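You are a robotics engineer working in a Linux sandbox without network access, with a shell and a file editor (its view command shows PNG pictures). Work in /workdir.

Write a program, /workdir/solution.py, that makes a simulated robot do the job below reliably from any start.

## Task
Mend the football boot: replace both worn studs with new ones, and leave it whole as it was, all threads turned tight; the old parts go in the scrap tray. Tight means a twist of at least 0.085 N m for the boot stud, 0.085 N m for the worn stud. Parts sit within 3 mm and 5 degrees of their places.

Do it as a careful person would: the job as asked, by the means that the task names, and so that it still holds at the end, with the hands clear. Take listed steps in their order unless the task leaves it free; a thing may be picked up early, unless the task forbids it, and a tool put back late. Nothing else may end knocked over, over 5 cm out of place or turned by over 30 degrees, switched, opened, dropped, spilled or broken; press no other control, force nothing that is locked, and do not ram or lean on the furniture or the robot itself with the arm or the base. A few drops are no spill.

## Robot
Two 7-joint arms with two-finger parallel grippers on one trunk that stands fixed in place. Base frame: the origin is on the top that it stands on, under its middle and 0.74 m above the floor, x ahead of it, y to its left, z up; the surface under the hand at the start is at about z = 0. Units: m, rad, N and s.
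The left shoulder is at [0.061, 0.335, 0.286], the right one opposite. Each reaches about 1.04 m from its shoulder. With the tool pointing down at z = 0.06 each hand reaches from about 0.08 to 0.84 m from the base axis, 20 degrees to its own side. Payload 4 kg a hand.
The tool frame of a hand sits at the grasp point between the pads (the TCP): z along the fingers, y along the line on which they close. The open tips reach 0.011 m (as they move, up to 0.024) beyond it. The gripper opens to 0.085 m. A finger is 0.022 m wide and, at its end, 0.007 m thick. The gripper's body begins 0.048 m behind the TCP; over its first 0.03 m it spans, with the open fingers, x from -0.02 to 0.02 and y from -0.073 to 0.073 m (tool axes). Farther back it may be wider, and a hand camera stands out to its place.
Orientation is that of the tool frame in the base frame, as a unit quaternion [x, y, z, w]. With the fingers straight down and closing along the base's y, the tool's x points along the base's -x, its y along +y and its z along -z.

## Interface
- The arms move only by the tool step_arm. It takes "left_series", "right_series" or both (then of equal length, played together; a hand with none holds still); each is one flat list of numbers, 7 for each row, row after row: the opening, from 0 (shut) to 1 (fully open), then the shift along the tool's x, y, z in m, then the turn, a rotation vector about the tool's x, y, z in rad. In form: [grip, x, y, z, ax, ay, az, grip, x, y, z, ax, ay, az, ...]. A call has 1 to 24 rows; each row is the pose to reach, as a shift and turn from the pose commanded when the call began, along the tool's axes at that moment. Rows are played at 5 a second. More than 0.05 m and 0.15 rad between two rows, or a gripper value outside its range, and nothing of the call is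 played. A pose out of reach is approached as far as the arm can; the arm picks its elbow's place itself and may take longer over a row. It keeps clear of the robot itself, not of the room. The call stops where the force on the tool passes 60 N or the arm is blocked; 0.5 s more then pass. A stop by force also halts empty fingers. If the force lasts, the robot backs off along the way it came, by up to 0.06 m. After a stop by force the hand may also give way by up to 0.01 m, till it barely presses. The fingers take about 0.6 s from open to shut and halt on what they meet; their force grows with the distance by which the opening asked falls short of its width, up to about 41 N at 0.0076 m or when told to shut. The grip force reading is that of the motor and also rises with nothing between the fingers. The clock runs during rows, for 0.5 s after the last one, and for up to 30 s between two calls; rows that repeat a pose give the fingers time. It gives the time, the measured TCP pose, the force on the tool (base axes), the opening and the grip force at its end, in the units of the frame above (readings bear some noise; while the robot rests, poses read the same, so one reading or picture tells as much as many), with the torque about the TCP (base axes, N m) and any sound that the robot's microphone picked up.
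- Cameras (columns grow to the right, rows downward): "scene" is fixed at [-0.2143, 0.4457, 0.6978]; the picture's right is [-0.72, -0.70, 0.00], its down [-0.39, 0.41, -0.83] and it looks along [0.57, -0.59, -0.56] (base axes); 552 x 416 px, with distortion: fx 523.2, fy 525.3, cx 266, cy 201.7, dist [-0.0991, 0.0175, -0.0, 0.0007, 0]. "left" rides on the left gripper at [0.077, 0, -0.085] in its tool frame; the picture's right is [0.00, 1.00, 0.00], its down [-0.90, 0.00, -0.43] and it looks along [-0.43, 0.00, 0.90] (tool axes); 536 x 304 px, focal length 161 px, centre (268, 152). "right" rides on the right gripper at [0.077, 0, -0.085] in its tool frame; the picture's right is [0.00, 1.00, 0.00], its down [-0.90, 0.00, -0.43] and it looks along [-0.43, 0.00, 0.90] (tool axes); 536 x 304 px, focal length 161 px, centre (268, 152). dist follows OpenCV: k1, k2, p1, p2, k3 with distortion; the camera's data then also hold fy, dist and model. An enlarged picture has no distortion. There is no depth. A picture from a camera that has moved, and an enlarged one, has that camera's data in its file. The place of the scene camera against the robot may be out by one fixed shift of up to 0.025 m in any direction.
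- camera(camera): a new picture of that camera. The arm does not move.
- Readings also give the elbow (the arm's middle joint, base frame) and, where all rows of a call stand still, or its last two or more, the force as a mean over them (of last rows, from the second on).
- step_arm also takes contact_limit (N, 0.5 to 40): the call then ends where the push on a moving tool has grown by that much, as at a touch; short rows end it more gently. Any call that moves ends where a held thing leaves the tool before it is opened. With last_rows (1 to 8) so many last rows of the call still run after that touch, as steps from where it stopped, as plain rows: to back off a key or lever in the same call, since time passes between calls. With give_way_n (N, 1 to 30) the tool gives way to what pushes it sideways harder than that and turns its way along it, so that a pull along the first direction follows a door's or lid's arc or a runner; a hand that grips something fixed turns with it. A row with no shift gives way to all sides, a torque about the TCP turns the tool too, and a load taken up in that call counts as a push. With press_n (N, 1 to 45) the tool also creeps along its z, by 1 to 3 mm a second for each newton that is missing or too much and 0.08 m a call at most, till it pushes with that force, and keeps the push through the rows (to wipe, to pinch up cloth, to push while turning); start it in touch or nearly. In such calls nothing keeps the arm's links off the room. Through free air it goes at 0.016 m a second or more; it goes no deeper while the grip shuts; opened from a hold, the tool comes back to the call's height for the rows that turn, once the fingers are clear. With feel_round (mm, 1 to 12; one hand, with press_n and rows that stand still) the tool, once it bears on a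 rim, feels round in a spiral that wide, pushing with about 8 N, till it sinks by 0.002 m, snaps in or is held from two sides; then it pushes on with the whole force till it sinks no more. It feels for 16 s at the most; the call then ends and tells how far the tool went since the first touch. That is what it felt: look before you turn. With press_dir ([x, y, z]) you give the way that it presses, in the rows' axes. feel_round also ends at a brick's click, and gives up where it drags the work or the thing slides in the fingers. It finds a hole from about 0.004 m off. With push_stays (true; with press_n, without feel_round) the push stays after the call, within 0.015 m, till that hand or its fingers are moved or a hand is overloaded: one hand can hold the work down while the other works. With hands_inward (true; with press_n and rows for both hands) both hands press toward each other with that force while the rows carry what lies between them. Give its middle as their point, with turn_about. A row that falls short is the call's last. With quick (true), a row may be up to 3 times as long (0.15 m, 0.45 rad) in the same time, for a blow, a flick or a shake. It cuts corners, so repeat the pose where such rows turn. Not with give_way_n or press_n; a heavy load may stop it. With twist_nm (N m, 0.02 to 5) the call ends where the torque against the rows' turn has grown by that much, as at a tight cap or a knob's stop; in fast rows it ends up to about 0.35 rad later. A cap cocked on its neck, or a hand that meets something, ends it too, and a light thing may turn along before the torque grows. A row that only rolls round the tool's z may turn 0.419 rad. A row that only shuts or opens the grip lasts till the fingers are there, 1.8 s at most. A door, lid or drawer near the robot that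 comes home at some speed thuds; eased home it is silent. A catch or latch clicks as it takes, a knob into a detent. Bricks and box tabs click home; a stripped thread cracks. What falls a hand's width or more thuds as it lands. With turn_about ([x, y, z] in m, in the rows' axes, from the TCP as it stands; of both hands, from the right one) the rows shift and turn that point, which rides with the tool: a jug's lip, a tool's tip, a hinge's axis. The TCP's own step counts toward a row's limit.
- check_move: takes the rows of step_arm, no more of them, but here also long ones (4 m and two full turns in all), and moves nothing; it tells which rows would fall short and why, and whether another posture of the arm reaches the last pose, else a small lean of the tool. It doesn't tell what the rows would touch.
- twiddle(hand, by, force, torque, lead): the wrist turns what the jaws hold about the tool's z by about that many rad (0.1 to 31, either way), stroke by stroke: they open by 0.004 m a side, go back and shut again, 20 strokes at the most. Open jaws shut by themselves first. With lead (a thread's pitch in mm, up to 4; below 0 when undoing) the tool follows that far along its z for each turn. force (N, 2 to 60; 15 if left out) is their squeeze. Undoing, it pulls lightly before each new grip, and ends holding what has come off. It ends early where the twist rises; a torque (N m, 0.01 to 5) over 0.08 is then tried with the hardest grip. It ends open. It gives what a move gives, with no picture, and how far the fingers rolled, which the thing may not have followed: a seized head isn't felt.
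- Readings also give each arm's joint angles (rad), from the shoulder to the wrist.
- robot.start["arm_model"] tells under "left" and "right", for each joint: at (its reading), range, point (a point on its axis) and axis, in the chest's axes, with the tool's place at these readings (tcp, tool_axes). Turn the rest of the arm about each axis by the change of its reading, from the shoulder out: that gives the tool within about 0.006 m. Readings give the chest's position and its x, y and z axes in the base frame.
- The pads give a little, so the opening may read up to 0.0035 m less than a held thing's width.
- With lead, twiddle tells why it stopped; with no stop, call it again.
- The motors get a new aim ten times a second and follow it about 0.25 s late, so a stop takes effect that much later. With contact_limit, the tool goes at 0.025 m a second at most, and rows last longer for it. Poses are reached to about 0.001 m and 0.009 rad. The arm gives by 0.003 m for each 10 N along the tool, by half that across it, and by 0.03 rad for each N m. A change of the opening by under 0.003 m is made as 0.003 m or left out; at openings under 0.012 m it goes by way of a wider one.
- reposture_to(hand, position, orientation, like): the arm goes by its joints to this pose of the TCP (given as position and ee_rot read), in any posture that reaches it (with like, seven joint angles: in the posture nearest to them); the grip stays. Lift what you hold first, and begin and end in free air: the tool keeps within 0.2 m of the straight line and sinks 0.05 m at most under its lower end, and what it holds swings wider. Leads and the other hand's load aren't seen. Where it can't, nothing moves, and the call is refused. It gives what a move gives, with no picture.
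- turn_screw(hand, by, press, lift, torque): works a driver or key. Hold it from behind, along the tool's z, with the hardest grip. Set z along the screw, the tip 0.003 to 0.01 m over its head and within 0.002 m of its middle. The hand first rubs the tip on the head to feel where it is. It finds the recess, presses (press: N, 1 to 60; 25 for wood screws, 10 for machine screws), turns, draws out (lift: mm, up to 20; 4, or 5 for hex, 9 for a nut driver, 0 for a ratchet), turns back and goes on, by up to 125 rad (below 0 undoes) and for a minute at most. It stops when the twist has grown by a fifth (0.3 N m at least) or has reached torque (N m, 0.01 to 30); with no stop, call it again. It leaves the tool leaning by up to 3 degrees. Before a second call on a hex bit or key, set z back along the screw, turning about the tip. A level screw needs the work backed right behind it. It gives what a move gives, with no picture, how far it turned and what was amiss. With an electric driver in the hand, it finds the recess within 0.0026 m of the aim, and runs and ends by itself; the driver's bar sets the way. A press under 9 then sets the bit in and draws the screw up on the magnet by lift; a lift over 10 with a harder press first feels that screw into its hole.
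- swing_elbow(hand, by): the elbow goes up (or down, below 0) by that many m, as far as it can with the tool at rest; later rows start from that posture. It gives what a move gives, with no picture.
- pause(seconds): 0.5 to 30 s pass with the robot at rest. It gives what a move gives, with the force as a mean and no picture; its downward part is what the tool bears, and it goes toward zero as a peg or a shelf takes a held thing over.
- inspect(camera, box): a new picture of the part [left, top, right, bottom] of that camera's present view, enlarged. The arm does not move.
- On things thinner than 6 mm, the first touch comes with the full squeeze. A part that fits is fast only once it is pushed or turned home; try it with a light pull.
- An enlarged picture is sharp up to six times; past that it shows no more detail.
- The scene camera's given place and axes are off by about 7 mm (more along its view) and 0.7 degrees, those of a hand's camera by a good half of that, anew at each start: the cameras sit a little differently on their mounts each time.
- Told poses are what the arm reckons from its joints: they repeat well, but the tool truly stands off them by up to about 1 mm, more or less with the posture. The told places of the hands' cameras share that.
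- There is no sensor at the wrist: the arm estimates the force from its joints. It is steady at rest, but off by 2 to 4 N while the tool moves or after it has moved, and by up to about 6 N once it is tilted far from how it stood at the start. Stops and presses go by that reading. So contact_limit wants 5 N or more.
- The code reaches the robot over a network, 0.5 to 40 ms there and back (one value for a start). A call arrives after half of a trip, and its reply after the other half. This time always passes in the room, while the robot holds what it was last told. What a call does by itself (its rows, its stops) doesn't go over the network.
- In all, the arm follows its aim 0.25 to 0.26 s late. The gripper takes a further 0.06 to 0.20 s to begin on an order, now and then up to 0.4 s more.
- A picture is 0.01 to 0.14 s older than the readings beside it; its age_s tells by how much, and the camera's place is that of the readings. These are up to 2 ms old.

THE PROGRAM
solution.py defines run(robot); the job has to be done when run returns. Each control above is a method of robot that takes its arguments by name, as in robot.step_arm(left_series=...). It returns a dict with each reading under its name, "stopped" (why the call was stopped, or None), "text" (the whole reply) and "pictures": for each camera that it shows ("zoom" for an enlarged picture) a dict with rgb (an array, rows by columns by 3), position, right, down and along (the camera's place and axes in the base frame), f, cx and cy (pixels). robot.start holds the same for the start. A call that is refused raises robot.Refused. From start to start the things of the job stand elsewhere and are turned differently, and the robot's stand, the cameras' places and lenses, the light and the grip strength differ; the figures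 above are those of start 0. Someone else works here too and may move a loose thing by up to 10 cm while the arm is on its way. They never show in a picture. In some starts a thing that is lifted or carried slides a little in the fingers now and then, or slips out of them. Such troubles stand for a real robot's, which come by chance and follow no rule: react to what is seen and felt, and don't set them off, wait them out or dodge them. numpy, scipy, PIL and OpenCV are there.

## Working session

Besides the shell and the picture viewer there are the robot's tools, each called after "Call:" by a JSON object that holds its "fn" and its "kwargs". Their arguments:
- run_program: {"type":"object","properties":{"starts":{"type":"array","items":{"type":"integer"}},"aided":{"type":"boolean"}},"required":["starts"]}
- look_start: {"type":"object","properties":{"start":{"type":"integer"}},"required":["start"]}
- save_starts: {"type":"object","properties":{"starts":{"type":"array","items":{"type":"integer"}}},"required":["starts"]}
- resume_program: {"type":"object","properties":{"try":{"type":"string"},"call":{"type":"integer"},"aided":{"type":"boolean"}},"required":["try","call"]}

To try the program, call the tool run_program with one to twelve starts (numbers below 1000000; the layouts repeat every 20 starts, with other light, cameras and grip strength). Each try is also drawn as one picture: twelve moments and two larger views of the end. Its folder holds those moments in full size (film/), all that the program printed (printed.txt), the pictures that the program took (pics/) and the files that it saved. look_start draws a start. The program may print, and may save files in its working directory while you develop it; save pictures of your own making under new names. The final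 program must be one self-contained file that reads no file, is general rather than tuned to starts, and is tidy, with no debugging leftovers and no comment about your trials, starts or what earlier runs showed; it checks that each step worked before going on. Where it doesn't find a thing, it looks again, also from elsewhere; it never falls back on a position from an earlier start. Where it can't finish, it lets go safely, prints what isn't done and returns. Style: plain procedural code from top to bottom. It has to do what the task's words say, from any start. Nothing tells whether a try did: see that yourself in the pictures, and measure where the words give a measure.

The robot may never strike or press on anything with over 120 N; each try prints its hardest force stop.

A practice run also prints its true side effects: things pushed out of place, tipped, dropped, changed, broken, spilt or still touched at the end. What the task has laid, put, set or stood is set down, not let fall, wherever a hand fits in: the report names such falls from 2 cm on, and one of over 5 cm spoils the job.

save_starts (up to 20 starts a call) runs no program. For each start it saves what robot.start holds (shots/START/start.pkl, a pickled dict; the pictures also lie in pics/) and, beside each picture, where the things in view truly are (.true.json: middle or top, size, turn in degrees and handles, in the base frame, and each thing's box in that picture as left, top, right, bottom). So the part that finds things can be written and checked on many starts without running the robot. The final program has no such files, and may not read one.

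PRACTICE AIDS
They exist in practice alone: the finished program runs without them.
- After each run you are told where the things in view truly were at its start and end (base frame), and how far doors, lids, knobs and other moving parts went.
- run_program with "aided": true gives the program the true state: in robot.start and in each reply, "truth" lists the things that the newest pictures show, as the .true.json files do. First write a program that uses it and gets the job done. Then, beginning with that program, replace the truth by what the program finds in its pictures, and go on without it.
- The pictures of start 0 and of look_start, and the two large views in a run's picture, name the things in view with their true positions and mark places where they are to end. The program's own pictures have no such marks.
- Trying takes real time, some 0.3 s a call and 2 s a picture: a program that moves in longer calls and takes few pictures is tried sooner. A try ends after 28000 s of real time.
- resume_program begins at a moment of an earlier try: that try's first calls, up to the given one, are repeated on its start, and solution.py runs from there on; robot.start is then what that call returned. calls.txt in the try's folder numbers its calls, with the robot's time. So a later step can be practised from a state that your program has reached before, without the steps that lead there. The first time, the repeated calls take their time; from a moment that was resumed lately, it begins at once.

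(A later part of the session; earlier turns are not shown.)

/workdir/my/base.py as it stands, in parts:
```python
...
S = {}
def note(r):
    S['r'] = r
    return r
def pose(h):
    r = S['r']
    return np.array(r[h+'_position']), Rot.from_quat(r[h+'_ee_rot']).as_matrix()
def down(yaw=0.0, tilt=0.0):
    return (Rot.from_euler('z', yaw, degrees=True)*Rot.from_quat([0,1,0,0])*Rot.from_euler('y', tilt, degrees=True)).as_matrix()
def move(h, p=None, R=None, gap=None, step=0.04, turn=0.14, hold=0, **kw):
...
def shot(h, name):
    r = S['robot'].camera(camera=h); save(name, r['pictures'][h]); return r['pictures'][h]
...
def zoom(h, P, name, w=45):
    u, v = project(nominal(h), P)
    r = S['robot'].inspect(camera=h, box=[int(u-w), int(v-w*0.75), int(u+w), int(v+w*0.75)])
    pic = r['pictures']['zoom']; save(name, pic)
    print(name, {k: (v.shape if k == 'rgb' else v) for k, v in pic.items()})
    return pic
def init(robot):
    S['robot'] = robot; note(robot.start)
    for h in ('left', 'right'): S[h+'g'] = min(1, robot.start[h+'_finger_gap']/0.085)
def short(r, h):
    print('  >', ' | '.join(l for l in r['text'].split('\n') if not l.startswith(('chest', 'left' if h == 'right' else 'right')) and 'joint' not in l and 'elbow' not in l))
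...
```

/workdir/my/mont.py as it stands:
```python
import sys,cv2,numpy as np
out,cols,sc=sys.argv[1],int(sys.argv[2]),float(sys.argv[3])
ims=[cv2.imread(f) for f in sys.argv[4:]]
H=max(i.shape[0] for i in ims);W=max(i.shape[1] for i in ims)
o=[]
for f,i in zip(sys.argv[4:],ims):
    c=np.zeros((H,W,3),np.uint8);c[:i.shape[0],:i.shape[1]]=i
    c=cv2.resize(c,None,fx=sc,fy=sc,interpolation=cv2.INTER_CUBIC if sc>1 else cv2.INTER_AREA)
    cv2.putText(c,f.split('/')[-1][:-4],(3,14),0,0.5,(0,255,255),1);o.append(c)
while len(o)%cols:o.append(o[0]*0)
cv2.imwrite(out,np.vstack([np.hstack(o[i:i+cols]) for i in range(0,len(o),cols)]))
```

```bash
cd /workdir; d=$(ls -d runs/* | tail -1); grep -v "^[abc][0-9] {" $d/printed.txt; cat $d/calls.txt | tr '\n' ';'; python3 my/mont.py my/m.png 3 1 $(ls $d/[a-c][0-9].png)
```

```text
move left [0.3299 0.3499 0.3002] err mm [-0.1 -0.1  0.2] deg 0.11 gap 0.0852 0.0 F [0.4, -0.4, 1.1] [0.04, -0.11, 0.09] None []
move right [ 0.3301 -0.3296  0.2494] err mm [ 0.1  0.4 -0.6] deg 0.26 gap 0.0156 0.1 F [-1.5, 0.6, -0.1] [-0.06, -0.31, -0.13] None []
move right [ 0.3298 -0.3307  0.0354] err mm [-0.2 -0.7  0.4] deg 0.11 gap 0.0156 0.0 F [-1.6, -0.8, 2.1] [0.01, -0.39, 0.11] None []
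move right [ 0.3297 -0.3308  0.0242] err mm [-0.3 -0.8  9.2] deg 0.20 gap 0.0156 0.0 F [-1.2, 0.4, 1.4] [-0.01, -0.28, 0.08] stopped in row 15 (right hand): the force on the tool changed by as much as was asked; the commanded pose now lies on the row's line, as far along as the tool got []
  > time: 10.6 | right_position: [0.3297, -0.3308, 0.0242] | right_ee_rot: [0.003, 1.0, 0.0, 0.0] | right_force: [-1.2, 0.4, 1.4] | right_torque: [-0.01, -0.28, 0.08] | right_finger_gap: 0.0156 | right_gripper_force: 0.0 | stopped in row 15 (right hand): the force on the tool changed by as much as was asked; the commanded pose now lies on the row's line, as far along as the tool got
  > time: 11.6 | right_position: [0.3297, -0.3308, 0.0242] | right_ee_rot: [0.003, 1.0, 0.0, 0.0] | right_force: [-1.4, 0.4, 1.1] | right_mean force: [-1.38, 0.41, 1.16] | right_torque: [-0.01, -0.26, 0.07] | right_finger_gap: 0.0156 | right_gripper_force: 0.1
move right [ 0.3307 -0.3298  0.2494] err mm [ 0.7  0.2 -0.6] deg 0.20 gap 0.0156 0.0 F [-1.0, -0.2, 0.8] [0.21, -0.18, -0.03] None []
move right [0.2979 0.0304 0.2506] err mm [-2.1  0.4  0.6] deg 0.23 gap 0.0156 0.1 F [-1.0, -0.4, 0.7] [0.09, -0.28, 0.1] None []
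move right [0.3002 0.0295 0.1553] err mm [ 0.2 -0.5  0.3] deg 0.11 gap 0.0156 0.1 F [-0.2, -0.4, -0.2] [0.02, -0.13, 0.09] None []
move right [0.3003 0.0304 0.1424] err mm [0.3 0.4 7.4] deg 0.11 gap 0.0156 0.2 F [-0.6, -0.9, 1.0] [-0.12, -0.11, 0.15] stopped in row 17 (right hand): the force on the tool changed by as much as was asked; the commanded pose now lies on the row's line, as far along as the tool got []
  > time: 21.3 | right_position: [0.3003, 0.0304, 0.1424] | right_ee_rot: [0.0, 1.0, 0.0, 0.0] | right_force: [-0.6, -0.9, 1.0] | right_torque: [-0.12, -0.11, 0.15] | right_finger_gap: 0.0156 | right_gripper_force: 0.2 | stopped in row 17 (right hand): the force on the tool changed by as much as was asked; the commanded pose now lies on the row's line, as far along as the tool got
  > time: 22.3 | right_position: [0.3002, 0.0304, 0.1424] | right_ee_rot: [0.0, 1.0, 0.0, 0.001] | right_force: [-0.4, -0.5, 0.1] | right_mean force: [-0.47, -0.62, 0.42] | right_torque: [-0.1, -0.12, 0.12] | right_finger_gap: 0.0156 | right_gripper_force: 0.1
move right [ 0.3344 -0.0286  0.2007] err mm [-0.6 -0.6  0.7] deg 0.12 gap 0.0304 0.1 F [-1.8, -0.6, -0.3] [0.19, -0.21, 0.04] None []
move right [ 0.3358 -0.0273  0.1484] err mm [ 0.8  0.7 -1.1] deg 0.15 gap 0.0304 0.0 F [-1.0, -1.2, 2.5] [0.04, -0.14, 0.01] None []
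move right [ 0.3349 -0.0282  0.1496] err mm [-0.1 -0.2  0.1] deg 0.02 gap 0.0304 0.0 F [-1.3, -1.0, 1.9] [0.1, -0.14, -0.13] None []
move right [ 0.3351 -0.0277  0.1496] err mm [0.2 0.5 0. ] deg 0.00 gap 0.0184 40.8 F [-0.3, 1.1, 2.0] [0.13, -0.18, -0.03] None []
  > time: 27.0 | right_position: [0.3351, -0.0277, 0.1496] | right_ee_rot: [0.259, 0.966, 0.0, 0.0] | right_force: [-0.3, 1.1, 2.0] | right_mean force: [-0.72, 0.36, 1.97] | right_torque: [0.13, -0.18, -0.03] | right_finger_gap: 0.0184 | right_gripper_force: 40.8
  > time: 91.9 | right_position: [0.3353, -0.028, 0.151] | right_ee_rot: [0.711, -0.703, 0.0, -0.001] | right_force: [-1.1, -1.6, 1.9] | right_mean force: [-1.11, -1.63, 1.98] | right_torque: [0.18, -0.13, 0.05] | right_finger_gap: 0.0276 | right_gripper_force: 0.0 | fingers rolled: -11.537 | strokes: 6
  > time: 159.6 | right_position: [0.3355, -0.0281, 0.1525] | right_ee_rot: [0.71, -0.704, -0.001, 0.005] | right_force: [-0.5, -0.7, 0.1] | right_mean force: [-0.54, -0.66, 0.09] | right_torque: [0.19, -0.11, -0.05] | right_finger_gap: 0.0276 | right_gripper_force: 0.1 | fingers rolled: -12.566 | strokes: 5
  > time: 211.7 | right_position: [0.336, -0.0281, 0.1597] | right_ee_rot: [0.71, -0.705, -0.002, 0.005] | right_force: [-1.6, 0.7, 0.0] | right_torque: [-0.2, -0.44, -0.03] | right_finger_gap: 0.0184 | right_gripper_force: 40.7 | fingers rolled: -9.425 | strokes: 4 | stopped: it has come off its thread and is still held
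move right [ 0.3359 -0.0281  0.1896] err mm [-0.1  0.  -0.1] deg 0.00 gap 0.0184 41.0 F [-1.4, -0.9, 1.9] [0.12, -0.29, -0.01] None []
   T boot stud [0.409, -0.151, 0.008] 122.0 90 [0.0, 0.016]
   T boot stud [0.321, 0.104, 0.13] 180.0 0 [0.119, 0.141]
   T boot stud [0.274, -0.028, 0.13] 180.0 0 [0.119, 0.141]
   T boot stud [0.33, -0.142, 0.008] -92.0 90 [0.0, 0.016]
   T boot stud [0.273, -0.081, 0.13] 180.0 0 [0.119, 0.141]
   T boot stud [0.331, -0.081, 0.13] 180.0 0 [0.119, 0.141]
   T worn stud [0.283, 0.104, 0.127] 180.0 0 [0.119, 0.136]
   T worn stud [0.335, -0.028, 0.167] -54.0 1 [0.158, 0.176]
1 3.4 s step_arm;2 5.3 s step_arm;3 7.1 s step_arm;4 10.6 s step_arm;5 11.6 s pause;6 13.4 s step_arm;7 16.1 s step_arm;8 17.3 s step_arm;9 21.3 s step_arm;10 22.3 s pause;11 23.6 s step_arm;12 24.5 s step_arm;13 25.2 s step_arm;14 25.2 s inspect;15 27.0 s step_arm;16 27.0 s inspect;17 91.9 s twiddle;18 91.9 s inspect;19 159.6 s twiddle;20 159.6 s inspect;21 211.7 s twiddle;22 211.7 s inspect;23 212.4 s step_arm;24 212.4 s inspect;25 212.4 s inspect;26 212.5 s camera;
```

View /workdir/my/m.png

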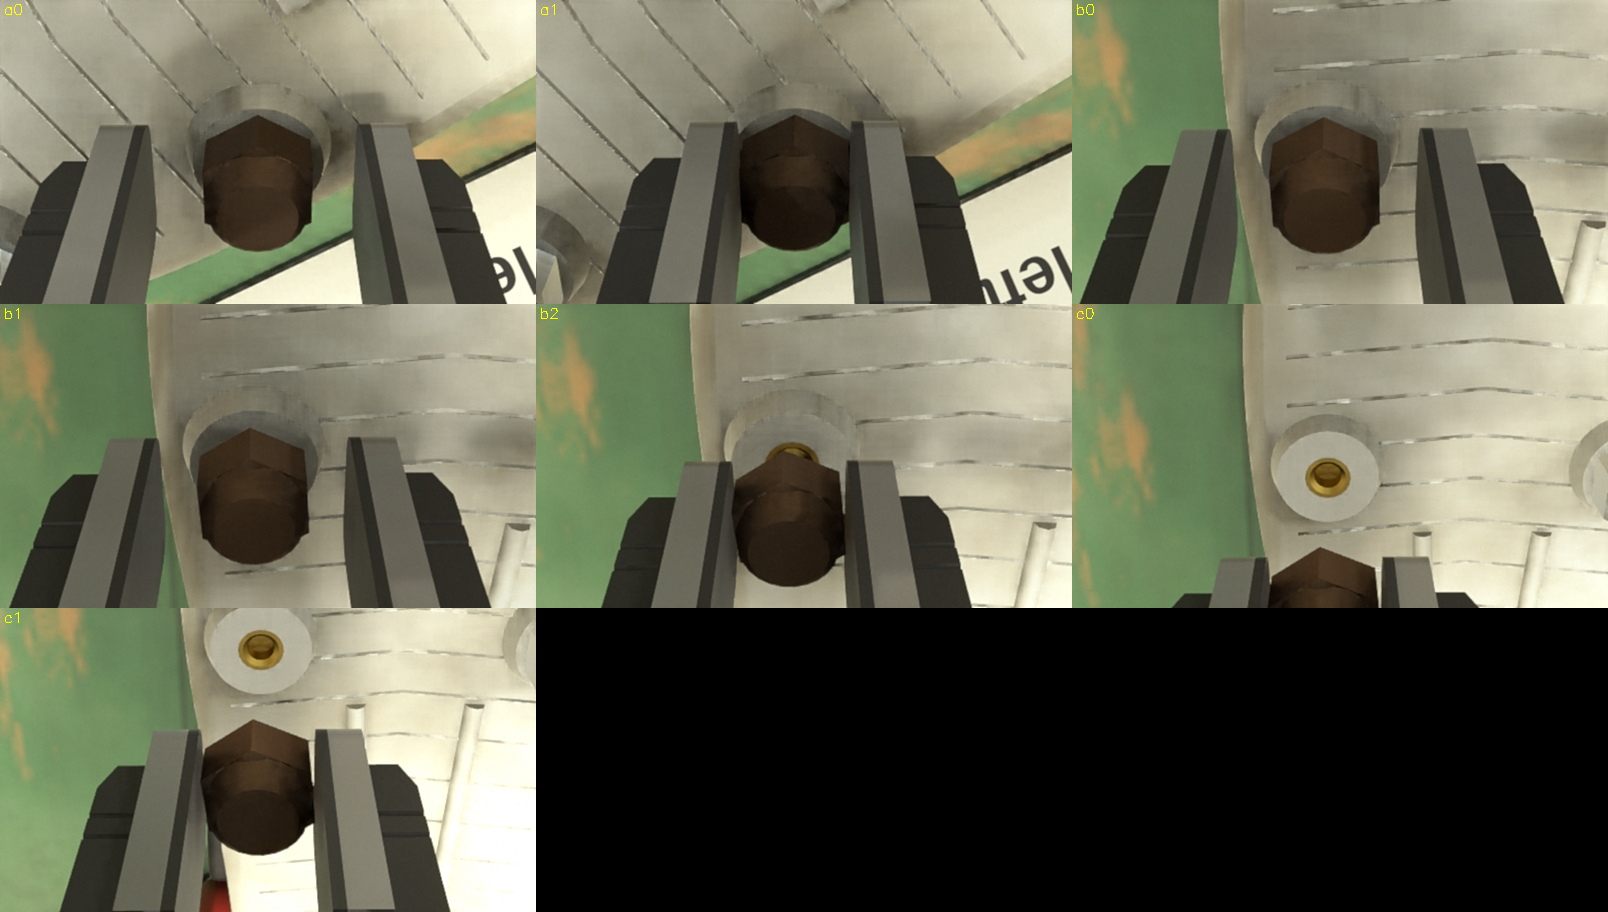

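```bash
cd /workdir; cat > my/e3.py <<'E'
def tr():
    r = S['robot'].camera(camera='right')
    for t in r['truth'] if isinstance(r['truth'], list) else r['truth']['things']:
        if t['name']=='worn stud' and t['centre'][1]<0.05: print('   T', t['name'], t['centre'], t['yaw'], t['tilt'], t['foot_top_z'])
def run(robot):
    init(robot); S['rightg']=0
    p,R=pose('right')
    move('right',[p[0],p[1],0.161])
    tr()
    for k in range(14):
        r=note(robot.step_arm(right_series=[0,0,0,0.0007,0,0,0]*3)); print(r['right_position'],r['right_mean force'],r['stopped'], r['text'].split('chest axes')[-1][60:])
        if r['right_mean force'][2]>8: break
    tr()
    zoom('right',[0.335,-0.028,0.13],'a0',40)
    move('right',gap=0.03,hold=3)
    tr()
    zoom('right',[0.335,-0.028,0.13],'a1',40)
    note(robot.pause(seconds=3))
    tr()
    r=move('right', gap=0.0, hold=3); short(r,'right')
    for i in range(4):
        r=note(robot.twiddle(hand='right',by=31,force=15,lead=0.8,torque=0.12)); short(r,'right')
        tr()
        zoom('right',[0.335,-0.028,0.13],'b%d'%i,40)
        if r['stopped']: break
E
cat my/base.py my/e3.py > solution.py
```

```text
(no output)
```

Call:
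{"fn": "resume_program", "kwargs": {"try": "003_start0", "call": 26, "aided": true}}

```text
start 0: the program ran to its end; ended at 368 s after 30 calls; force stops 0; side effects: none; picture: runs/004_start0/film.png
truly, at the start (base frame, m): boot stud middle [0.409, -0.151, 0.008], turned 122.0 degrees; boot stud middle [0.321, 0.104, 0.13], turned 180.0 degrees; boot stud middle [0.274, -0.028, 0.13], turned 180.0 degrees; boot stud middle [0.33, -0.142, 0.008], turned -92.0 degrees; boot stud middle [0.273, -0.081, 0.13], turned 180.0 degrees; boot stud middle [0.331, -0.081, 0.13], turned 180.0 degrees; worn stud middle [0.283, 0.104, 0.127], turned 180.0 degrees; worn stud middle [0.335, -0.028, 0.127], turned 180.0 degrees; scrap tin top [0.303, 0.198, 0.004], turned -6.0 degrees; stud chart middle [0.554, -0.131, 0.133], turned -88.0 degrees; stud holder middle [0.285, -0.215, 0.011], turned -90.0 degrees; scrap tray middle [0.303, 0.198, 0.014], turned -6.0 degrees
truly, at the end (base frame, m): boot stud middle [0.409, -0.151, 0.008], turned 122.0 degrees; boot stud middle [0.321, 0.104, 0.13], turned 180.0 degrees; boot stud middle [0.274, -0.028, 0.13], turned 180.0 degrees; boot stud middle [0.33, -0.142, 0.008], turned -92.0 degrees; boot stud middle [0.273, -0.081, 0.13], turned 180.0 degrees; boot stud middle [0.331, -0.081, 0.13], turned 180.0 degrees; worn stud middle [0.283, 0.104, 0.127], turned 180.0 degrees; worn stud middle [0.335, -0.028, 0.127], turned -54.0 degrees; scrap tin top [0.303, 0.198, 0.004], turned -6.0 degrees; stud holder middle [0.285, -0.215, 0.011], turned -90.0 degrees; stud chart middle [0.554, -0.131, 0.133], turned -88.0 degrees; scrap tray middle [0.303, 0.198, 0.014], turned -6.0 degrees
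0.14]
a0 {'position': array([ 0.3354, -0.1049,  0.2397]), 'right': array([-1.    , -0.0069,  0.0048]), 'down': array([-0.0042,  0.9045,  0.4264]), 'along': array([-0.0073,  0.4264, -0.9045]), 'f': 815.5, 'cx': 268.0, 'cy': 15.2, 'age_s': 0.055, 'rgb': (304, 536, 3)}
move right [ 0.3355 -0.028   0.1539] err mm [ 0.   0.  -0.1] deg 0.14 gap 0.0296 0.0 F [-1.7, -0.9, 0.6] [0.01, -0.29, 0.06] None []
   T worn stud [0.335, -0.028, 0.131] -53.0 0 [0.123, 0.14]
a1 {'position': array([ 0.3355, -0.1049,  0.2396]), 'right': array([-1.    , -0.0068,  0.0058]), 'down': array([-0.0037,  0.9043,  0.4268]), 'along': array([-0.0081,  0.4267, -0.9043]), 'f': 815.5, 'cx': 268.0, 'cy': 15.2, 'age_s': 0.039, 'rgb': (304, 536, 3)}
   T worn stud [0.335, -0.028, 0.131] -53.0 0 [0.123, 0.14]
move right [ 0.3355 -0.028   0.154 ] err mm [0. 0. 0.] deg 0.00 gap 0.0184 41.3 F [-1.9, -0.8, 0.6] [0.03, -0.29, 0.09] None []
  > time: 236.2 | right_position: [0.3355, -0.028, 0.154] | right_ee_rot: [0.709, -0.705, -0.001, 0.004] | right_force: [-1.9, -0.8, 0.6] | right_mean force: [-1.75, -0.83, 0.63] | right_torque: [0.03, -0.29, 0.09] | right_finger_gap: 0.0184 | right_gripper_force: 41.3
  > time: 298.9 | right_position: [0.3361, -0.0282, 0.1521] | right_ee_rot: [0.941, -0.337, -0.003, -0.001] | right_force: [-1.2, 0.4, -0.6] | right_mean force: [-1.22, 0.4, -0.59] | right_torque: [-0.09, -0.2, 0.04] | right_finger_gap: 0.0272 | right_gripper_force: 0.0 | fingers rolled: 17.977 | strokes: 6
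   T worn stud [0.335, -0.028, 0.129] 4.0 0 [0.12, 0.137]
b0 {'position': array([ 0.395 , -0.0778,  0.2369]), 'right': array([-0.6344, -0.773 , -0.0007]), 'down': array([-0.6961,  0.5708,  0.4355]), 'along': array([-0.3363,  0.2768, -0.9001]), 'f': 815.5, 'cx': 268.0, 'cy': 5.1, 'age_s': 0.053, 'rgb': (304, 536, 3)}
  > time: 368.0 | right_position: [0.3351, -0.0277, 0.1505] | right_ee_rot: [0.886, -0.464, -0.006, -0.007] | right_force: [-1.1, -0.5, 1.5] | right_mean force: [-1.1, -0.45, 1.52] | right_torque: [0.12, -0.35, -0.09] | right_finger_gap: 0.0268 | right_gripper_force: 0.1 | fingers rolled: 13.718 | strokes: 7 | stopped: the twist at the wrist rose to the torque asked for
   T worn stud [0.335, -0.028, 0.127] -54.0 0 [0.119, 0.136]
b1 {'position': array([ 0.3785, -0.0926,  0.2346]), 'right': array([-0.8214, -0.5703, -0.0078]), 'down': array([-0.5133,  0.7333,  0.4458]), 'along': array([-0.2486,  0.3702, -0.895 ]), 'f': 815.5, 'cx': 268.0, 'cy': 5.1, 'age_s': 0.053, 'rgb': (304, 536, 3)}
```

```bash
cd /workdir; d=$(ls -d runs/* | tail -1); grep -v "^[abc][0-9] {" $d/printed.txt; python3 my/mont.py my/m.png 3 1 $(ls $d/[a-c][0-9].png)
```

```text
move right [ 0.3359 -0.0278  0.1606] err mm [-0.1  0.1 -0.4] deg 0.00 gap 0.0184 40.9 F [-1.3, -1.0, 0.0] [0.17, -0.27, 0.12] None []
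   T worn stud [0.335, -0.028, 0.138] -54.0 1 [0.129, 0.147]
[0.3359, -0.028, 0.1595] [-1.38, -0.97, -0.43] None 
[0.336, -0.028, 0.1596] [-1.41, -1.0, -0.45] None 
[0.336, -0.0281, 0.1587] [-1.49, -1.05, -0.79] None 
[0.3359, -0.028, 0.1576] [-2.11, -0.96, -0.39] None 
[0.336, -0.028, 0.1576] [-2.17, -0.95, -0.31] None 
[0.3361, -0.028, 0.1563] [-1.96, -0.78, -0.33] None 
[0.3359, -0.0281, 0.1554] [-1.88, -0.76, -0.31] None 
[0.3359, -0.0281, 0.1554] [-1.87, -0.75, -0.33] None 
[0.3355, -0.028, 0.154] [-2.72, -0.62, -0.53] None 
[0.3355, -0.028, 0.154] [-2.59, -0.94, 0.43] None 
[0.3355, -0.028, 0.154] [-2.49, -1.49, 3.09] None 
[0.3355, -0.028, 0.154] [-2.68, -1.99, 5.44] None 
[0.3355, -0.028, 0.154] [-2.66, -1.97, 5.34] None 
[0.3355, -0.028, 0.154] [-2.81, -2.45, 7.61] None 
   T worn stud [0.335, -0.028, 0.131] -53.0 0 [0.123, 0.14]
move right [ 0.3355 -0.028   0.1539] err mm [ 0.   0.  -0.1] deg 0.14 gap 0.0296 0.0 F [-1.7, -0.9, 0.6] [0.01, -0.29, 0.06] None []
   T worn stud [0.335, -0.028, 0.131] -53.0 0 [0.123, 0.14]
   T worn stud [0.335, -0.028, 0.131] -53.0 0 [0.123, 0.14]
move right [ 0.3355 -0.028   0.154 ] err mm [0. 0. 0.] deg 0.00 gap 0.0184 41.3 F [-1.9, -0.8, 0.6] [0.03, -0.29, 0.09] None []
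  > time: 236.2 | right_position: [0.3355, -0.028, 0.154] | right_ee_rot: [0.709, -0.705, -0.001, 0.004] | right_force: [-1.9, -0.8, 0.6] | right_mean force: [-1.75, -0.83, 0.63] | right_torque: [0.03, -0.29, 0.09] | right_finger_gap: 0.0184 | right_gripper_force: 41.3
  > time: 298.9 | right_position: [0.3361, -0.0282, 0.1521] | right_ee_rot: [0.941, -0.337, -0.003, -0.001] | right_force: [-1.2, 0.4, -0.6] | right_mean force: [-1.22, 0.4, -0.59] | right_torque: [-0.09, -0.2, 0.04] | right_finger_gap: 0.0272 | right_gripper_force: 0.0 | fingers rolled: 17.977 | strokes: 6
   T worn stud [0.335, -0.028, 0.129] 4.0 0 [0.12, 0.137]
  > time: 368.0 | right_position: [0.3351, -0.0277, 0.1505] | right_ee_rot: [0.886, -0.464, -0.006, -0.007] | right_force: [-1.1, -0.5, 1.5] | right_mean force: [-1.1, -0.45, 1.52] | right_torque: [0.12, -0.35, -0.09] | right_finger_gap: 0.0268 | right_gripper_force: 0.1 | fingers rolled: 13.718 | strokes: 7 | stopped: the twist at the wrist rose to the torque asked for
   T worn stud [0.335, -0.028, 0.127] -54.0 0 [0.119, 0.136]
```

View /workdir/my/m.png

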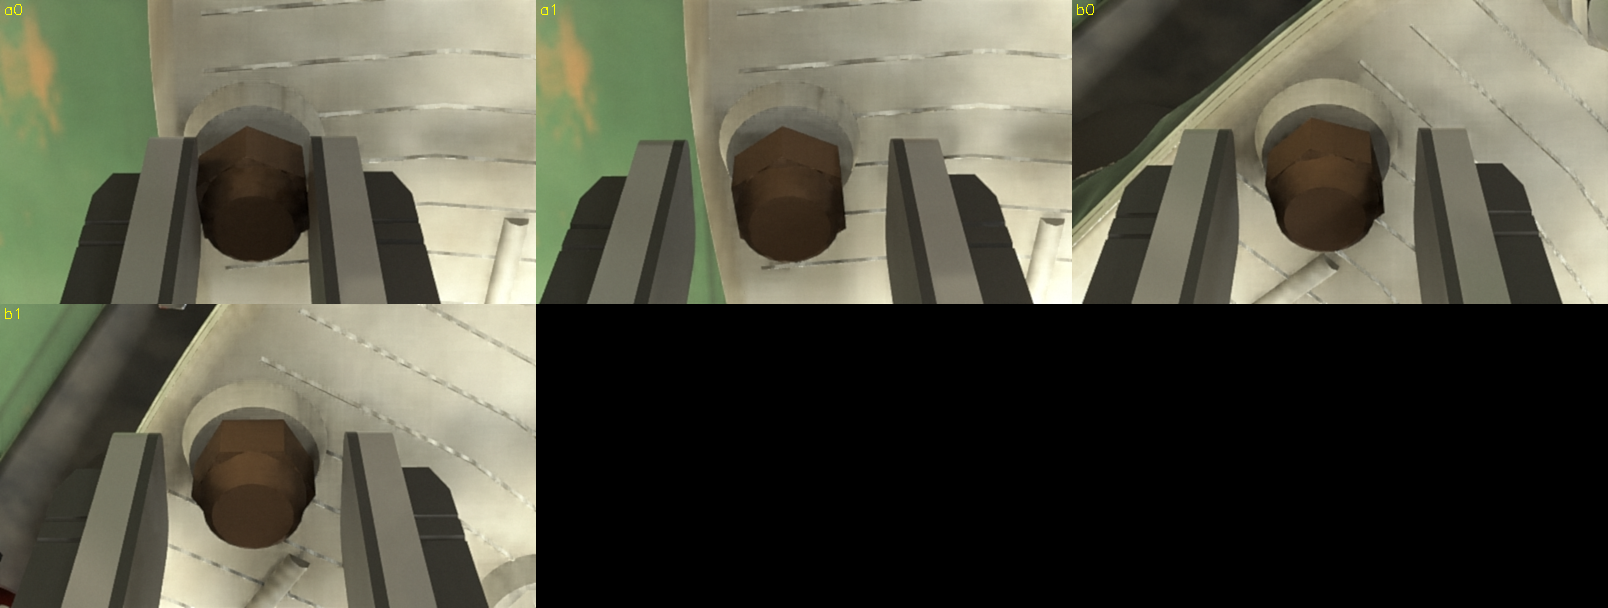

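```bash
cd /workdir; cat > my/e4.py <<'E'
def tr():
    r = S['robot'].camera(camera='right')
    for t in r['truth'] if isinstance(r['truth'], list) else r['truth']['things']:
        if t['name']=='worn stud' and t['centre'][1]<0.05: print('   T', t['name'], t['centre'], t['yaw'], t['tilt'], t['foot_top_z']); return t
def run(robot):
    init(robot); S['rightg']=0
    p,R=pose('right')
    hole=np.array([0.3355,-0.028,0.123])
    for n,(tilt,off) in enumerate([(4,0),(0,0.0015),(8,0),(0,0.003),(12,0),(18,0)]):
        print('=====',tilt,off)
        Rt=R@Rot.from_euler('y',tilt,degrees=True).as_matrix()
        q=hole-Rt@[0,0,0.031]+[0,off,0]
        move('right',q+[0,0,0.006],Rt)
        move('right',q+[0,0,0.004],Rt)
        tr()
        r=move('right',q-[0,0,0.004],Rt,contact_limit=7,step=0.001)
        tr()
        r=note(robot.step_arm(right_series=[0,0,0,0,0,0,0]*6,press_n=6,press_dir=[float(v) for v in Rt.T@[0,0,-1]])); short(r,'right')
        tr()
        move('right',gap=0.032,hold=3)
        t=tr()
        zoom('right',[0.335,-0.028,0.13],'a%d'%n,40)
        if t['tilt']>30: break
        move('right',hole+[0,0,0.031],R)
        move('right', gap=0.0, hold=3)
        r=move('right',hole+[0,0,0.041],R,contact_limit=10,step=0.002)
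        tr()
        if r['stopped']: break
E
cat my/base.py my/e4.py > solution.py
```

```text
(no output)
```

Call:
{"fn": "resume_program", "kwargs": {"try": "003_start0", "call": 26, "aided": true}}

```text
start 0: the program ran to its end; ended at 272 s after 70 calls; force stops 0; side effects: worn stud is still touched; picture: runs/005_start0/film.png
truly, at the start (base frame, m): boot stud middle [0.409, -0.151, 0.008], turned 122.0 degrees; boot stud middle [0.321, 0.104, 0.13], turned 180.0 degrees; boot stud middle [0.274, -0.028, 0.13], turned 180.0 degrees; boot stud middle [0.33, -0.142, 0.008], turned -92.0 degrees; boot stud middle [0.273, -0.081, 0.13], turned 180.0 degrees; boot stud middle [0.331, -0.081, 0.13], turned 180.0 degrees; worn stud middle [0.283, 0.104, 0.127], turned 180.0 degrees; worn stud middle [0.335, -0.028, 0.127], turned 180.0 degrees; scrap tin top [0.303, 0.198, 0.004], turned -6.0 degrees; stud chart middle [0.554, -0.131, 0.133], turned -88.0 degrees; stud holder middle [0.285, -0.215, 0.011], turned -90.0 degrees; scrap tray middle [0.303, 0.198, 0.014], turned -6.0 degrees
truly, at the end (base frame, m): boot stud middle [0.409, -0.151, 0.008], turned 122.0 degrees; boot stud middle [0.321, 0.104, 0.13], turned 180.0 degrees; boot stud middle [0.274, -0.028, 0.13], turned 180.0 degrees; boot stud middle [0.33, -0.142, 0.008], turned -92.0 degrees; boot stud middle [0.273, -0.081, 0.13], turned 180.0 degrees; boot stud middle [0.331, -0.081, 0.13], turned 180.0 degrees; worn stud middle [0.283, 0.104, 0.127], turned 180.0 degrees; worn stud middle [0.335, -0.028, 0.131], turned -31.0 degrees; scrap tin top [0.303, 0.198, 0.004], turned -6.0 degrees; stud holder middle [0.285, -0.215, 0.011], turned -90.0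 degrees; stud chart middle [0.554, -0.131, 0.133], turned -88.0 degrees; scrap tray middle [0.303, 0.198, 0.014], turned -6.0 degrees
deg 0.60 gap 0.032 0.1 F [0.0, -0.8, 0.9] [0.11, 0.09, 0.05] None []
move right [ 0.3357 -0.0272  0.1524] err mm [0.1 0.  0. ] deg 0.23 gap 0.0164 40.8 F [0.0, -0.6, 0.9] [0.13, 0.07, -0.09] None []
move right [ 0.3359 -0.0284  0.1638] err mm [ 0.4 -0.4 -0.2] deg 0.11 gap 0.016 40.3 F [-0.3, -0.5, 0.2] [0.05, -0.18, -0.04] None []
   T worn stud [0.335, -0.029, 0.143] -31.0 0 [0.134, 0.151]
===== 12 0
move right [ 0.3349 -0.0211  0.1589] err mm [-0.8205  0.3684 -0.4033] deg 0.37 gap 0.016 41.2 F [-1.0, -0.9, 1.7] [0.28, -0.23, -0.06] None []
move right [ 0.3361 -0.0221  0.1574] err mm [ 0.3795 -0.6316  0.0967] deg 0.21 gap 0.016 40.7 F [-0.9, -1.3, 1.9] [0.18, -0.17, -0.03] None []
   T worn stud [0.336, -0.027, 0.137] -31.0 12 [0.126, 0.148]
move right [ 0.3355 -0.0222  0.1523] err mm [-0.2205 -0.7316  2.9967] deg 0.28 gap 0.016 41.1 F [-1.2, -2.0, 2.3] [0.28, -0.36, 0.2] stopped in row 9 (right hand): the force on the tool changed by as much as was asked; the commanded pose now lies on the row's line, as far along as the tool got []
   T worn stud [0.335, -0.028, 0.132] -31.0 5 [0.122, 0.141]
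  > time: 266.3 | right_position: [0.3356, -0.022, 0.1518] | right_ee_rot: [0.703, -0.702, 0.076, 0.082] | right_force: [-1.2, -5.3, 7.1] | right_mean force: [-1.12, -4.98, 5.67] | right_torque: [0.1, -0.18, 0.18] | right_finger_gap: 0.016 | right_gripper_force: 40.8
   T worn stud [0.335, -0.028, 0.131] -31.0 0 [0.123, 0.14]
move right [ 0.3356 -0.022   0.1518] err mm [0. 0. 0.] deg 0.00 gap 0.0316 0.0 F [-0.5, -1.4, 1.8] [0.26, -0.23, 0.23] None []
   T worn stud [0.335, -0.028, 0.131] -31.0 0 [0.123, 0.14]
a4 {'position': array([ 0.3355, -0.0784,  0.252 ]), 'right': array([-1.    , -0.0006,  0.008 ]), 'down': array([0.0012, 0.9759, 0.2183]), 'along': array([-0.0079,  0.2183, -0.9758]), 'f': 815.5, 'cx': 268.0, 'cy': 15.2, 'age_s': 0.028, 'rgb': (304, 536, 3)}
move right [ 0.3354 -0.0268  0.1517] err mm [-0.1  1.2 -2.3] deg 0.87 gap 0.0316 0.1 F [-0.4, 0.2, 0.5] [-0.02, 0.01, 0.16] None []
move right [ 0.3357 -0.0265  0.1527] err mm [0.3 0.3 1. ] deg 0.16 gap 0.016 40.5 F [-0.6, 0.0, 1.6] [-0.2, -0.15, -0.11] None []
move right [ 0.3358 -0.0265  0.1527] err mm [  0.3   1.5 -11.3] deg 0.74 gap 0.016 40.9 F [-0.2, -0.2, 0.2] [0.01, -0.06, 0.18] stopped in row 4 (right hand): the force on the tool changed by as much as was asked; the commanded pose now lies on the row's line, as far along as the tool got []
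   T worn stud [0.335, -0.028, 0.131] -31.0 0 [0.123, 0.14]
```

```bash
cd /workdir; d=$(ls -d runs/* | tail -1); grep -v "^[abc][0-9] {" $d/printed.txt | cut -c1-330; python3 my/mont.py my/m.png 3 1 $(ls $d/[a-c][0-9].png)
```

```text
===== 4 0
move right [ 0.3352 -0.025   0.1589] err mm [-0.5499  0.7494 -1.0172] deg 0.18 gap 0.0184 41.2 F [-1.5, -1.3, 0.1] [0.23, -0.24, 0.18] None []
move right [ 0.3364 -0.0268  0.1578] err mm [ 0.6501 -1.0506 -0.1172] deg 0.52 gap 0.0184 41.0 F [-1.3, -0.8, -0.3] [-0.06, -0.28, 0.19] None []
   T worn stud [0.336, -0.028, 0.136] -53.0 4 [0.126, 0.145]
move right [ 0.3356 -0.0259  0.1541] err mm [-0.1499 -0.1506  4.1828] deg 0.15 gap 0.018 40.7 F [-1.6, 0.2, 0.4] [-0.01, -0.16, -0.05] stopped in row 8 (right hand): the force on the tool changed by as much as was asked; the commanded pose now lies on the row's line, as far along as the tool got []
   T worn stud [0.335, -0.028, 0.131] -51.0 0 [0.123, 0.14]
  > time: 218.1 | right_position: [0.3356, -0.0259, 0.1541] | right_ee_rot: [0.708, -0.705, 0.022, 0.028] | right_force: [-2.2, -1.2, 7.0] | right_mean force: [-2.08, -1.0, 6.07] | right_torque: [-0.04, -0.13, -0.05] | right_finger_gap: 0.018 | right_gripper_force: 40.9
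   T worn stud [0.335, -0.028, 0.131] -51.0 0 [0.123, 0.14]
move right [ 0.3356 -0.0259  0.1541] err mm [0. 0. 0.] deg 0.11 gap 0.0324 0.1 F [-1.6, 0.2, 0.1] [0.01, -0.17, -0.05] None []
   T worn stud [0.335, -0.028, 0.131] -51.0 0 [0.123, 0.14]
move right [ 0.3355 -0.0276  0.1516] err mm [ 0.   0.4 -2.4] deg 0.28 gap 0.0324 0.0 F [-0.7, 0.4, 0.6] [0.01, -0.11, 0.07] None []
move right [ 0.3355 -0.0278  0.1516] err mm [ 0.  -0.2  0. ] deg 0.11 gap 0.018 40.7 F [-1.2, 0.3, 0.7] [-0.06, -0.06, 0.0] None []
move right [ 0.3356 -0.0283  0.1641] err mm [ 0.1 -0.3  0.1] deg 0.28 gap 0.018 41.1 F [-1.2, -0.6, 1.5] [-0.07, -0.26, -0.09] None []
   T worn stud [0.335, -0.028, 0.144] -51.0 0 [0.135, 0.152]
===== 0 0.0015
move right [ 0.3361 -0.026   0.1595] err mm [ 0.3372  0.4116 -0.4988] deg 0.40 gap 0.018 40.4 F [-1.2, -0.8, 1.5] [0.04, -0.32, 0.12] None []
move right [ 0.3353 -0.0268  0.1586] err mm [-0.4628 -0.3884  0.6012] deg 0.28 gap 0.018 41.0 F [-0.9, -0.4, 1.5] [0.07, -0.28, 0.15] None []
   T worn stud [0.335, -0.027, 0.138] -51.0 0 [0.13, 0.147]
move right [ 0.3357 -0.0267  0.1518] err mm [-0.0628 -0.2884  1.8012] deg 0.44 gap 0.016 40.8 F [-1.2, -0.5, 1.9] [-0.08, -0.19, 0.01] stopped in row 9 (right hand): the force on the tool changed by as much as was asked; the commanded pose now lies on the row's line, as far along as the tool got []
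   T worn stud [0.335, -0.028, 0.131] -30.0 0 [0.123, 0.14]
  > time: 230.5 | right_position: [0.3358, -0.0267, 0.1518] | right_ee_rot: [0.708, -0.706, -0.004, 0.008] | right_force: [-3.3, -3.1, 6.7] | right_mean force: [-3.06, -2.7, 5.7] | right_torque: [-0.1, -0.14, -0.02] | right_finger_gap: 0.016 | right_gripper_force: 40.7
   T worn stud [0.335, -0.028, 0.131] -30.0 0 [0.123, 0.14]
move right [ 0.3357 -0.0267  0.1518] err mm [-0.1  0.   0. ] deg 0.23 gap 0.0316 0.2 F [-1.2, -0.2, 1.5] [-0.08, -0.21, 0.01] None []
   T worn stud [0.335, -0.028, 0.131] -30.0 0 [0.123, 0.14]
move right [ 0.336  -0.0274  0.1519] err mm [ 0.5  0.6 -2.1] deg 0.53 gap 0.0316 0.0 F [-1.3, -1.1, 1.1] [0.15, -0.24, -0.04] None []
move right [ 0.3356 -0.0276  0.1527] err mm [-0.4 -0.2  0.8] deg 0.11 gap 0.016 40.4 F [-3.6, -1.2, 3.1] [0.08, -0.21, 0.1] None []
move right [ 0.336  -0.0283  0.1636] err mm [ 0.5 -0.3 -0.4] deg 0.28 gap 0.016 41.1 F [-2.8, -1.6, 0.3] [0.24, -0.39, 0.09] None []
   T worn stud [0.335, -0.029, 0.142] -31.0 0 [0.134, 0.151]
===== 8 0
move right [ 0.3356 -0.0239  0.1597] err mm [-0.1358 -0.3019  0.015 ] deg 0.26 gap 0.016 40.8 F [-1.4, -2.1, 1.7] [0.28, -0.2, 0.11] None []
move right [ 0.3362 -0.0232  0.1572] err mm [ 0.4642  0.3981 -0.485 ] deg 0.28 gap 0.016 41.0 F [-1.6, -1.4, 1.8] [0.22, -0.27, 0.02] None []
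   T worn stud [0.336, -0.026, 0.136] -30.0 8 [0.126, 0.146]
move right [ 0.3355 -0.0244  0.1535] err mm [-0.2358 -0.8019  3.815 ] deg 0.39 gap 0.016 40.0 F [-0.9, -0.2, 1.0] [0.21, -0.09, 0.15] stopped in row 8 (right hand): the force on the tool changed by as much as was asked; the commanded pose now lies on the row's line, as far along as the tool got []
   T worn stud [0.335, -0.028, 0.131] -30.0 0 [0.123, 0.14]
  > time: 242.3 | right_position: [0.3355, -0.0243, 0.1535] | right_ee_rot: [0.708, -0.702, 0.05, 0.057] | right_force: [-1.8, -3.8, 6.0] | right_mean force: [-1.73, -3.59, 5.62] | right_torque: [0.02, -0.13, 0.13] | right_finger_gap: 0.016 | right_gripper_force: 40.8
   T worn stud [0.335, -0.028, 0.131] -30.0 0 [0.123, 0.14]
move right [ 0.3355 -0.0243  0.1535] err mm [0. 0. 0.] deg 0.00 gap 0.032 0.0 F [-1.1, 0.1, 0.8] [0.09, -0.09, 0.14] None []
   T worn stud [0.335, -0.028, 0.131] -30.0 0 [0.123, 0.14]
move right [ 0.3347 -0.0268  0.1525] err mm [-0.8  1.2 -1.5] deg 0.46 gap 0.0316 0.0 F [-0.3, -0.3, 2.0] [0.1, -0.08, -0.05] None []
move right [ 0.3357 -0.0268  0.1524] err mm [ 1.   0.  -0.1] deg 0.16 gap 0.016 40.9 F [2.7, -1.0, 1.7] [0.1, -0.08, 0.06] None []
move right [ 0.3359 -0.0282  0.1634] err mm [ 0.4 -0.2 -0.6] deg 0.33 gap 0.016 40.5 F [0.0, -2.1, 0.6] [0.42, -0.05, -0.03] None []
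   T worn stud [0.335, -0.029, 0.142] -30.0 0 [0.134, 0.151]
===== 0 0.003
move right [ 0.3353 -0.025   0.1597] err mm [-0.4628 -0.0884 -0.2988] deg 0.38 gap 0.016 40.4 F [-0.2, -2.1, 0.9] [0.22, -0.17, 0.17] None []
move right [ 0.3357 -0.0248  0.1581] err mm [-0.0628  0.1116  0.1012] deg 0.14 gap 0.016 40.9 F [-0.2, -2.2, 0.9] [0.31, -0.06, 0.12] None []
   T worn stud [0.335, -0.026, 0.137] -30.0 1 [0.129, 0.146]
move right [ 0.3356 -0.0254  0.1522] err mm [-0.1628 -0.4884  2.2012] deg 0.42 gap 0.0164 40.6 F [-0.6, -1.7, 0.5] [0.19, -0.05, -0.18] stopped in row 9 (right hand): the force on the tool changed by as much as was asked; the commanded pose now lies on the row's line, as far along as the tool got []
   T worn stud [0.335, -0.028, 0.131] -33.0 0 [0.123, 0.14]
  > time: 254.3 | right_position: [0.3356, -0.0255, 0.1522] | right_ee_rot: [0.707, -0.707, -0.002, 0.004] | right_force: [-1.5, -5.9, 5.7] | right_mean force: [-1.34, -5.7, 5.55] | right_torque: [0.2, -0.17, -0.25] | right_finger_gap: 0.0164 | right_gripper_force: 40.9
   T worn stud [0.335, -0.028, 0.131] -33.0 0 [0.123, 0.14]
move right [ 0.3356 -0.0255  0.1521] err mm [ 0.   0.  -0.1] deg 0.14 gap 0.032 0.1 F [0.3, -1.3, 0.5] [0.22, -0.06, 0.16] None []
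   T worn stud [0.335, -0.028, 0.131] -34.0 0 [0.123, 0.14]
move right [ 0.3356 -0.0272  0.1524] err mm [ 0.1  0.8 -1.6] deg 0.60 gap 0.032 0.1 F [0.0, -0.8, 0.9] [0.11, 0.09, 0.05] None []
move right [ 0.3357 -0.0272  0.1524] err mm [0.1 0.  0. ] deg 0.23 gap 0.0164 40.8 F [0.0, -0.6, 0.9] [0.13, 0.07, -0.09] None []
move right [ 0.3359 -0.0284  0.1638] err mm [ 0.4 -0.4 -0.2] deg 0.11 gap 0.016 40.3 F [-0.3, -0.5, 0.2] [0.05, -0.18, -0.04] None []
   T worn stud [0.335, -0.029, 0.143] -31.0 0 [0.134, 0.151]
===== 12 0
move right [ 0.3349 -0.0211  0.1589] err mm [-0.8205  0.3684 -0.4033] deg 0.37 gap 0.016 41.2 F [-1.0, -0.9, 1.7] [0.28, -0.23, -0.06] None []
move right [ 0.3361 -0.0221  0.1574] err mm [ 0.3795 -0.6316  0.0967] deg 0.21 gap 0.016 40.7 F [-0.9, -1.3, 1.9] [0.18, -0.17, -0.03] None []
   T worn stud [0.336, -0.027, 0.137] -31.0 12 [0.126, 0.148]
move right [ 0.3355 -0.0222  0.1523] err mm [-0.2205 -0.7316  2.9967] deg 0.28 gap 0.016 41.1 F [-1.2, -2.0, 2.3] [0.28, -0.36, 0.2] stopped in row 9 (right hand): the force on the tool changed by as much as was asked; the commanded pose now lies on the row's line, as far along as the tool got []
   T worn stud [0.335, -0.028, 0.132] -31.0 5 [0.122, 0.141]
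  > time: 266.3 | right_position: [0.3356, -0.022, 0.1518] | right_ee_rot: [0.703, -0.702, 0.076, 0.082] | right_force: [-1.2, -5.3, 7.1] | right_mean force: [-1.12, -4.98, 5.67] | right_torque: [0.1, -0.18, 0.18] | right_finger_gap: 0.016 | right_gripper_force: 40.8
   T worn stud [0.335, -0.028, 0.131] -31.0 0 [0.123, 0.14]
move right [ 0.3356 -0.022   0.1518] err mm [0. 0. 0.] deg 0.00 gap 0.0316 0.0 F [-0.5, -1.4, 1.8] [0.26, -0.23, 0.23] None []
   T worn stud [0.335, -0.028, 0.131] -31.0 0 [0.123, 0.14]
move right [ 0.3354 -0.0268  0.1517] err mm [-0.1  1.2 -2.3] deg 0.87 gap 0.0316 0.1 F [-0.4, 0.2, 0.5] [-0.02, 0.01, 0.16] None []
move right [ 0.3357 -0.0265  0.1527] err mm [0.3 0.3 1. ] deg 0.16 gap 0.016 40.5 F [-0.6, 0.0, 1.6] [-0.2, -0.15, -0.11] None []
move right [ 0.3358 -0.0265  0.1527] err mm [  0.3   1.5 -11.3] deg 0.74 gap 0.016 40.9 F [-0.2, -0.2, 0.2] [0.01, -0.06, 0.18] stopped in row 4 (right hand): the force on the tool changed by as much as was asked; the commanded pose now lies on the row's line, as far along as the tool got []
   T worn stud [0.335, -0.028, 0.131] -31.0 0 [0.123, 0.14]
```

```bash
cd /workdir; cat > my/e5.py <<'E'
def aim(yaw, tilt):
    return down(yaw, tilt)
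def run(robot):
    init(robot)
    def sh(h,n):
        shot(h,n); print(n, S['r'][h+'_joint angles'], S['r'][h+'_elbow'])
    def rp(h,p,R,**k):
        t=S['r']['time']
        try:
            r=note(robot.reposture_to(hand=h,position=[float(v) for v in p],orientation=[float(v) for v in Rot.from_matrix(R).as_quat()],**k)); print('dt',r['time']-t); short(r,h)
        except robot.Refused as e: print('refused',e)
    # gripper seen by the left camera
    move('right',[0.33,-0.12,0.33],down(0),gap=0.03)
    rp('left',[0.33,0.12,0.36],down(-90,64))
    sh('left','a0'); zoom('left',[0.33,-0.12,0.42],'a1',130)
    move('right',[0.33,-0.12,0.33],down(90))
    zoom('left',[0.33,-0.12,0.42],'a2',130)
    zoom('left',[0.33,-0.12,0.35],'a3',70)
    move('right',[0.33,-0.3,0.3],down(0),gap=0.085)
    # boot from the heel
    move('left',[0.30,0.30,0.05],down(-90,64))
    sh('left','b0'); zoom('left',[0.3,0.1,0.07],'b1',110)
    move('left',[0.30,0.35,0.3],down(0,0))
    # boot from the toe and the front
    move('right',[0.30,-0.33,0.04],down(90,60))
    sh('right','b2'); zoom('right',[0.3,-0.1,0.07],'b3',110)
    move('right',[0.30,-0.33,0.2],down(60,60))
    move('right',[0.16,-0.12,0.2],down(50,45))
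    move('right',[0.16,-0.12,0.05],down(50,45))
    sh('right','b4'); zoom('right',[0.3,0,0.07],'b5',130)
    move('right',[0.16,-0.12,0.25],down(50,45))
    move('right',[0.3,-0.25,0.25],down(140,45))
    sh('right','c0'); zoom('right',[0,0,0.1],'c1',110)
    print(robot.check_move(right_series=[1,0,0,0.1,0,0,0, 1,0,0,0.3,0,0,0,1,0,0,0.9,0,0,0]))
E
cat my/base.py my/e5.py > solution.py; python3 -c "
exec(open('my/base.py').read())
print(down(90,60))"
```

```text
[[-0.    -1.    -0.   ]
 [-0.5    0.    -0.866]
 [ 0.866  0.    -0.5  ]]
```

```bash
cd /workdir; cat > my/e5.py <<'E'
def run(robot):
    init(robot)
    def sh(h,n):
        shot(h,n); print(n, S['r'][h+'_joint angles'], S['r'][h+'_elbow'])
    def rp(h,p,R,**k):
        t=S['r']['time']
        try:
            r=note(robot.reposture_to(hand=h,position=[float(v) for v in p],orientation=[float(v) for v in Rot.from_matrix(R).as_quat()],**k)); print('dt',r['time']-t); short(r,h)
        except robot.Refused as e: print('refused',e)
    move('right',[0.33,-0.12,0.33],down(0),gap=0.03)
    move('left',[0.33,0.25,0.40])
    rp('left',[0.33,0.12,0.42],down(-90,-64))
    sh('left','a0'); zoom('left',[0.33,-0.12,0.42],'a1',130)
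    move('right',[0.33,-0.12,0.33],down(90))
    zoom('left',[0.33,-0.12,0.42],'a2',130)
    zoom('left',[0.33,-0.12,0.35],'a3',70)
    move('right',[0.33,-0.3,0.3],down(0),gap=0.085)
    move('left',[0.30,0.30,0.3],down(-90,-64))
    move('left',[0.30,0.30,0.11],down(-90,-64))
    sh('left','b0'); zoom('left',[0.3,0.1,0.07],'b1',80)
    move('left',[0.30,0.35,0.3],down(0,0))
    move('right',[0.30,-0.30,0.3],down(90,-64))
    move('right',[0.30,-0.30,0.11],down(90,-64))
    sh('right','b2'); zoom('right',[0.3,-0.1,0.07],'b3',80)
    move('right',[0.30,-0.30,0.3],down(90,-64))
    move('right',[0.16,-0.10,0.3],down(45,-50))
    move('right',[0.16,-0.10,0.11],down(45,-50))
    sh('right','b4'); zoom('right',[0.3,0,0.07],'b5',130)
    move('right',[0.16,-0.10,0.3],down(45,-50))
    move('right',[0.25,-0.2,0.25],down(110,-50))
    sh('right','c0'); zoom('right',[0,0,0.1],'c1',110)
    print(robot.check_move(right_series=[1,0,0,0.1,0,0,0, 1,0,0,0.3,0,0,0,1,0,0,0.9,0,0,0]))
E
cat my/base.py my/e5.py > solution.py
```

```text
(no output)
```

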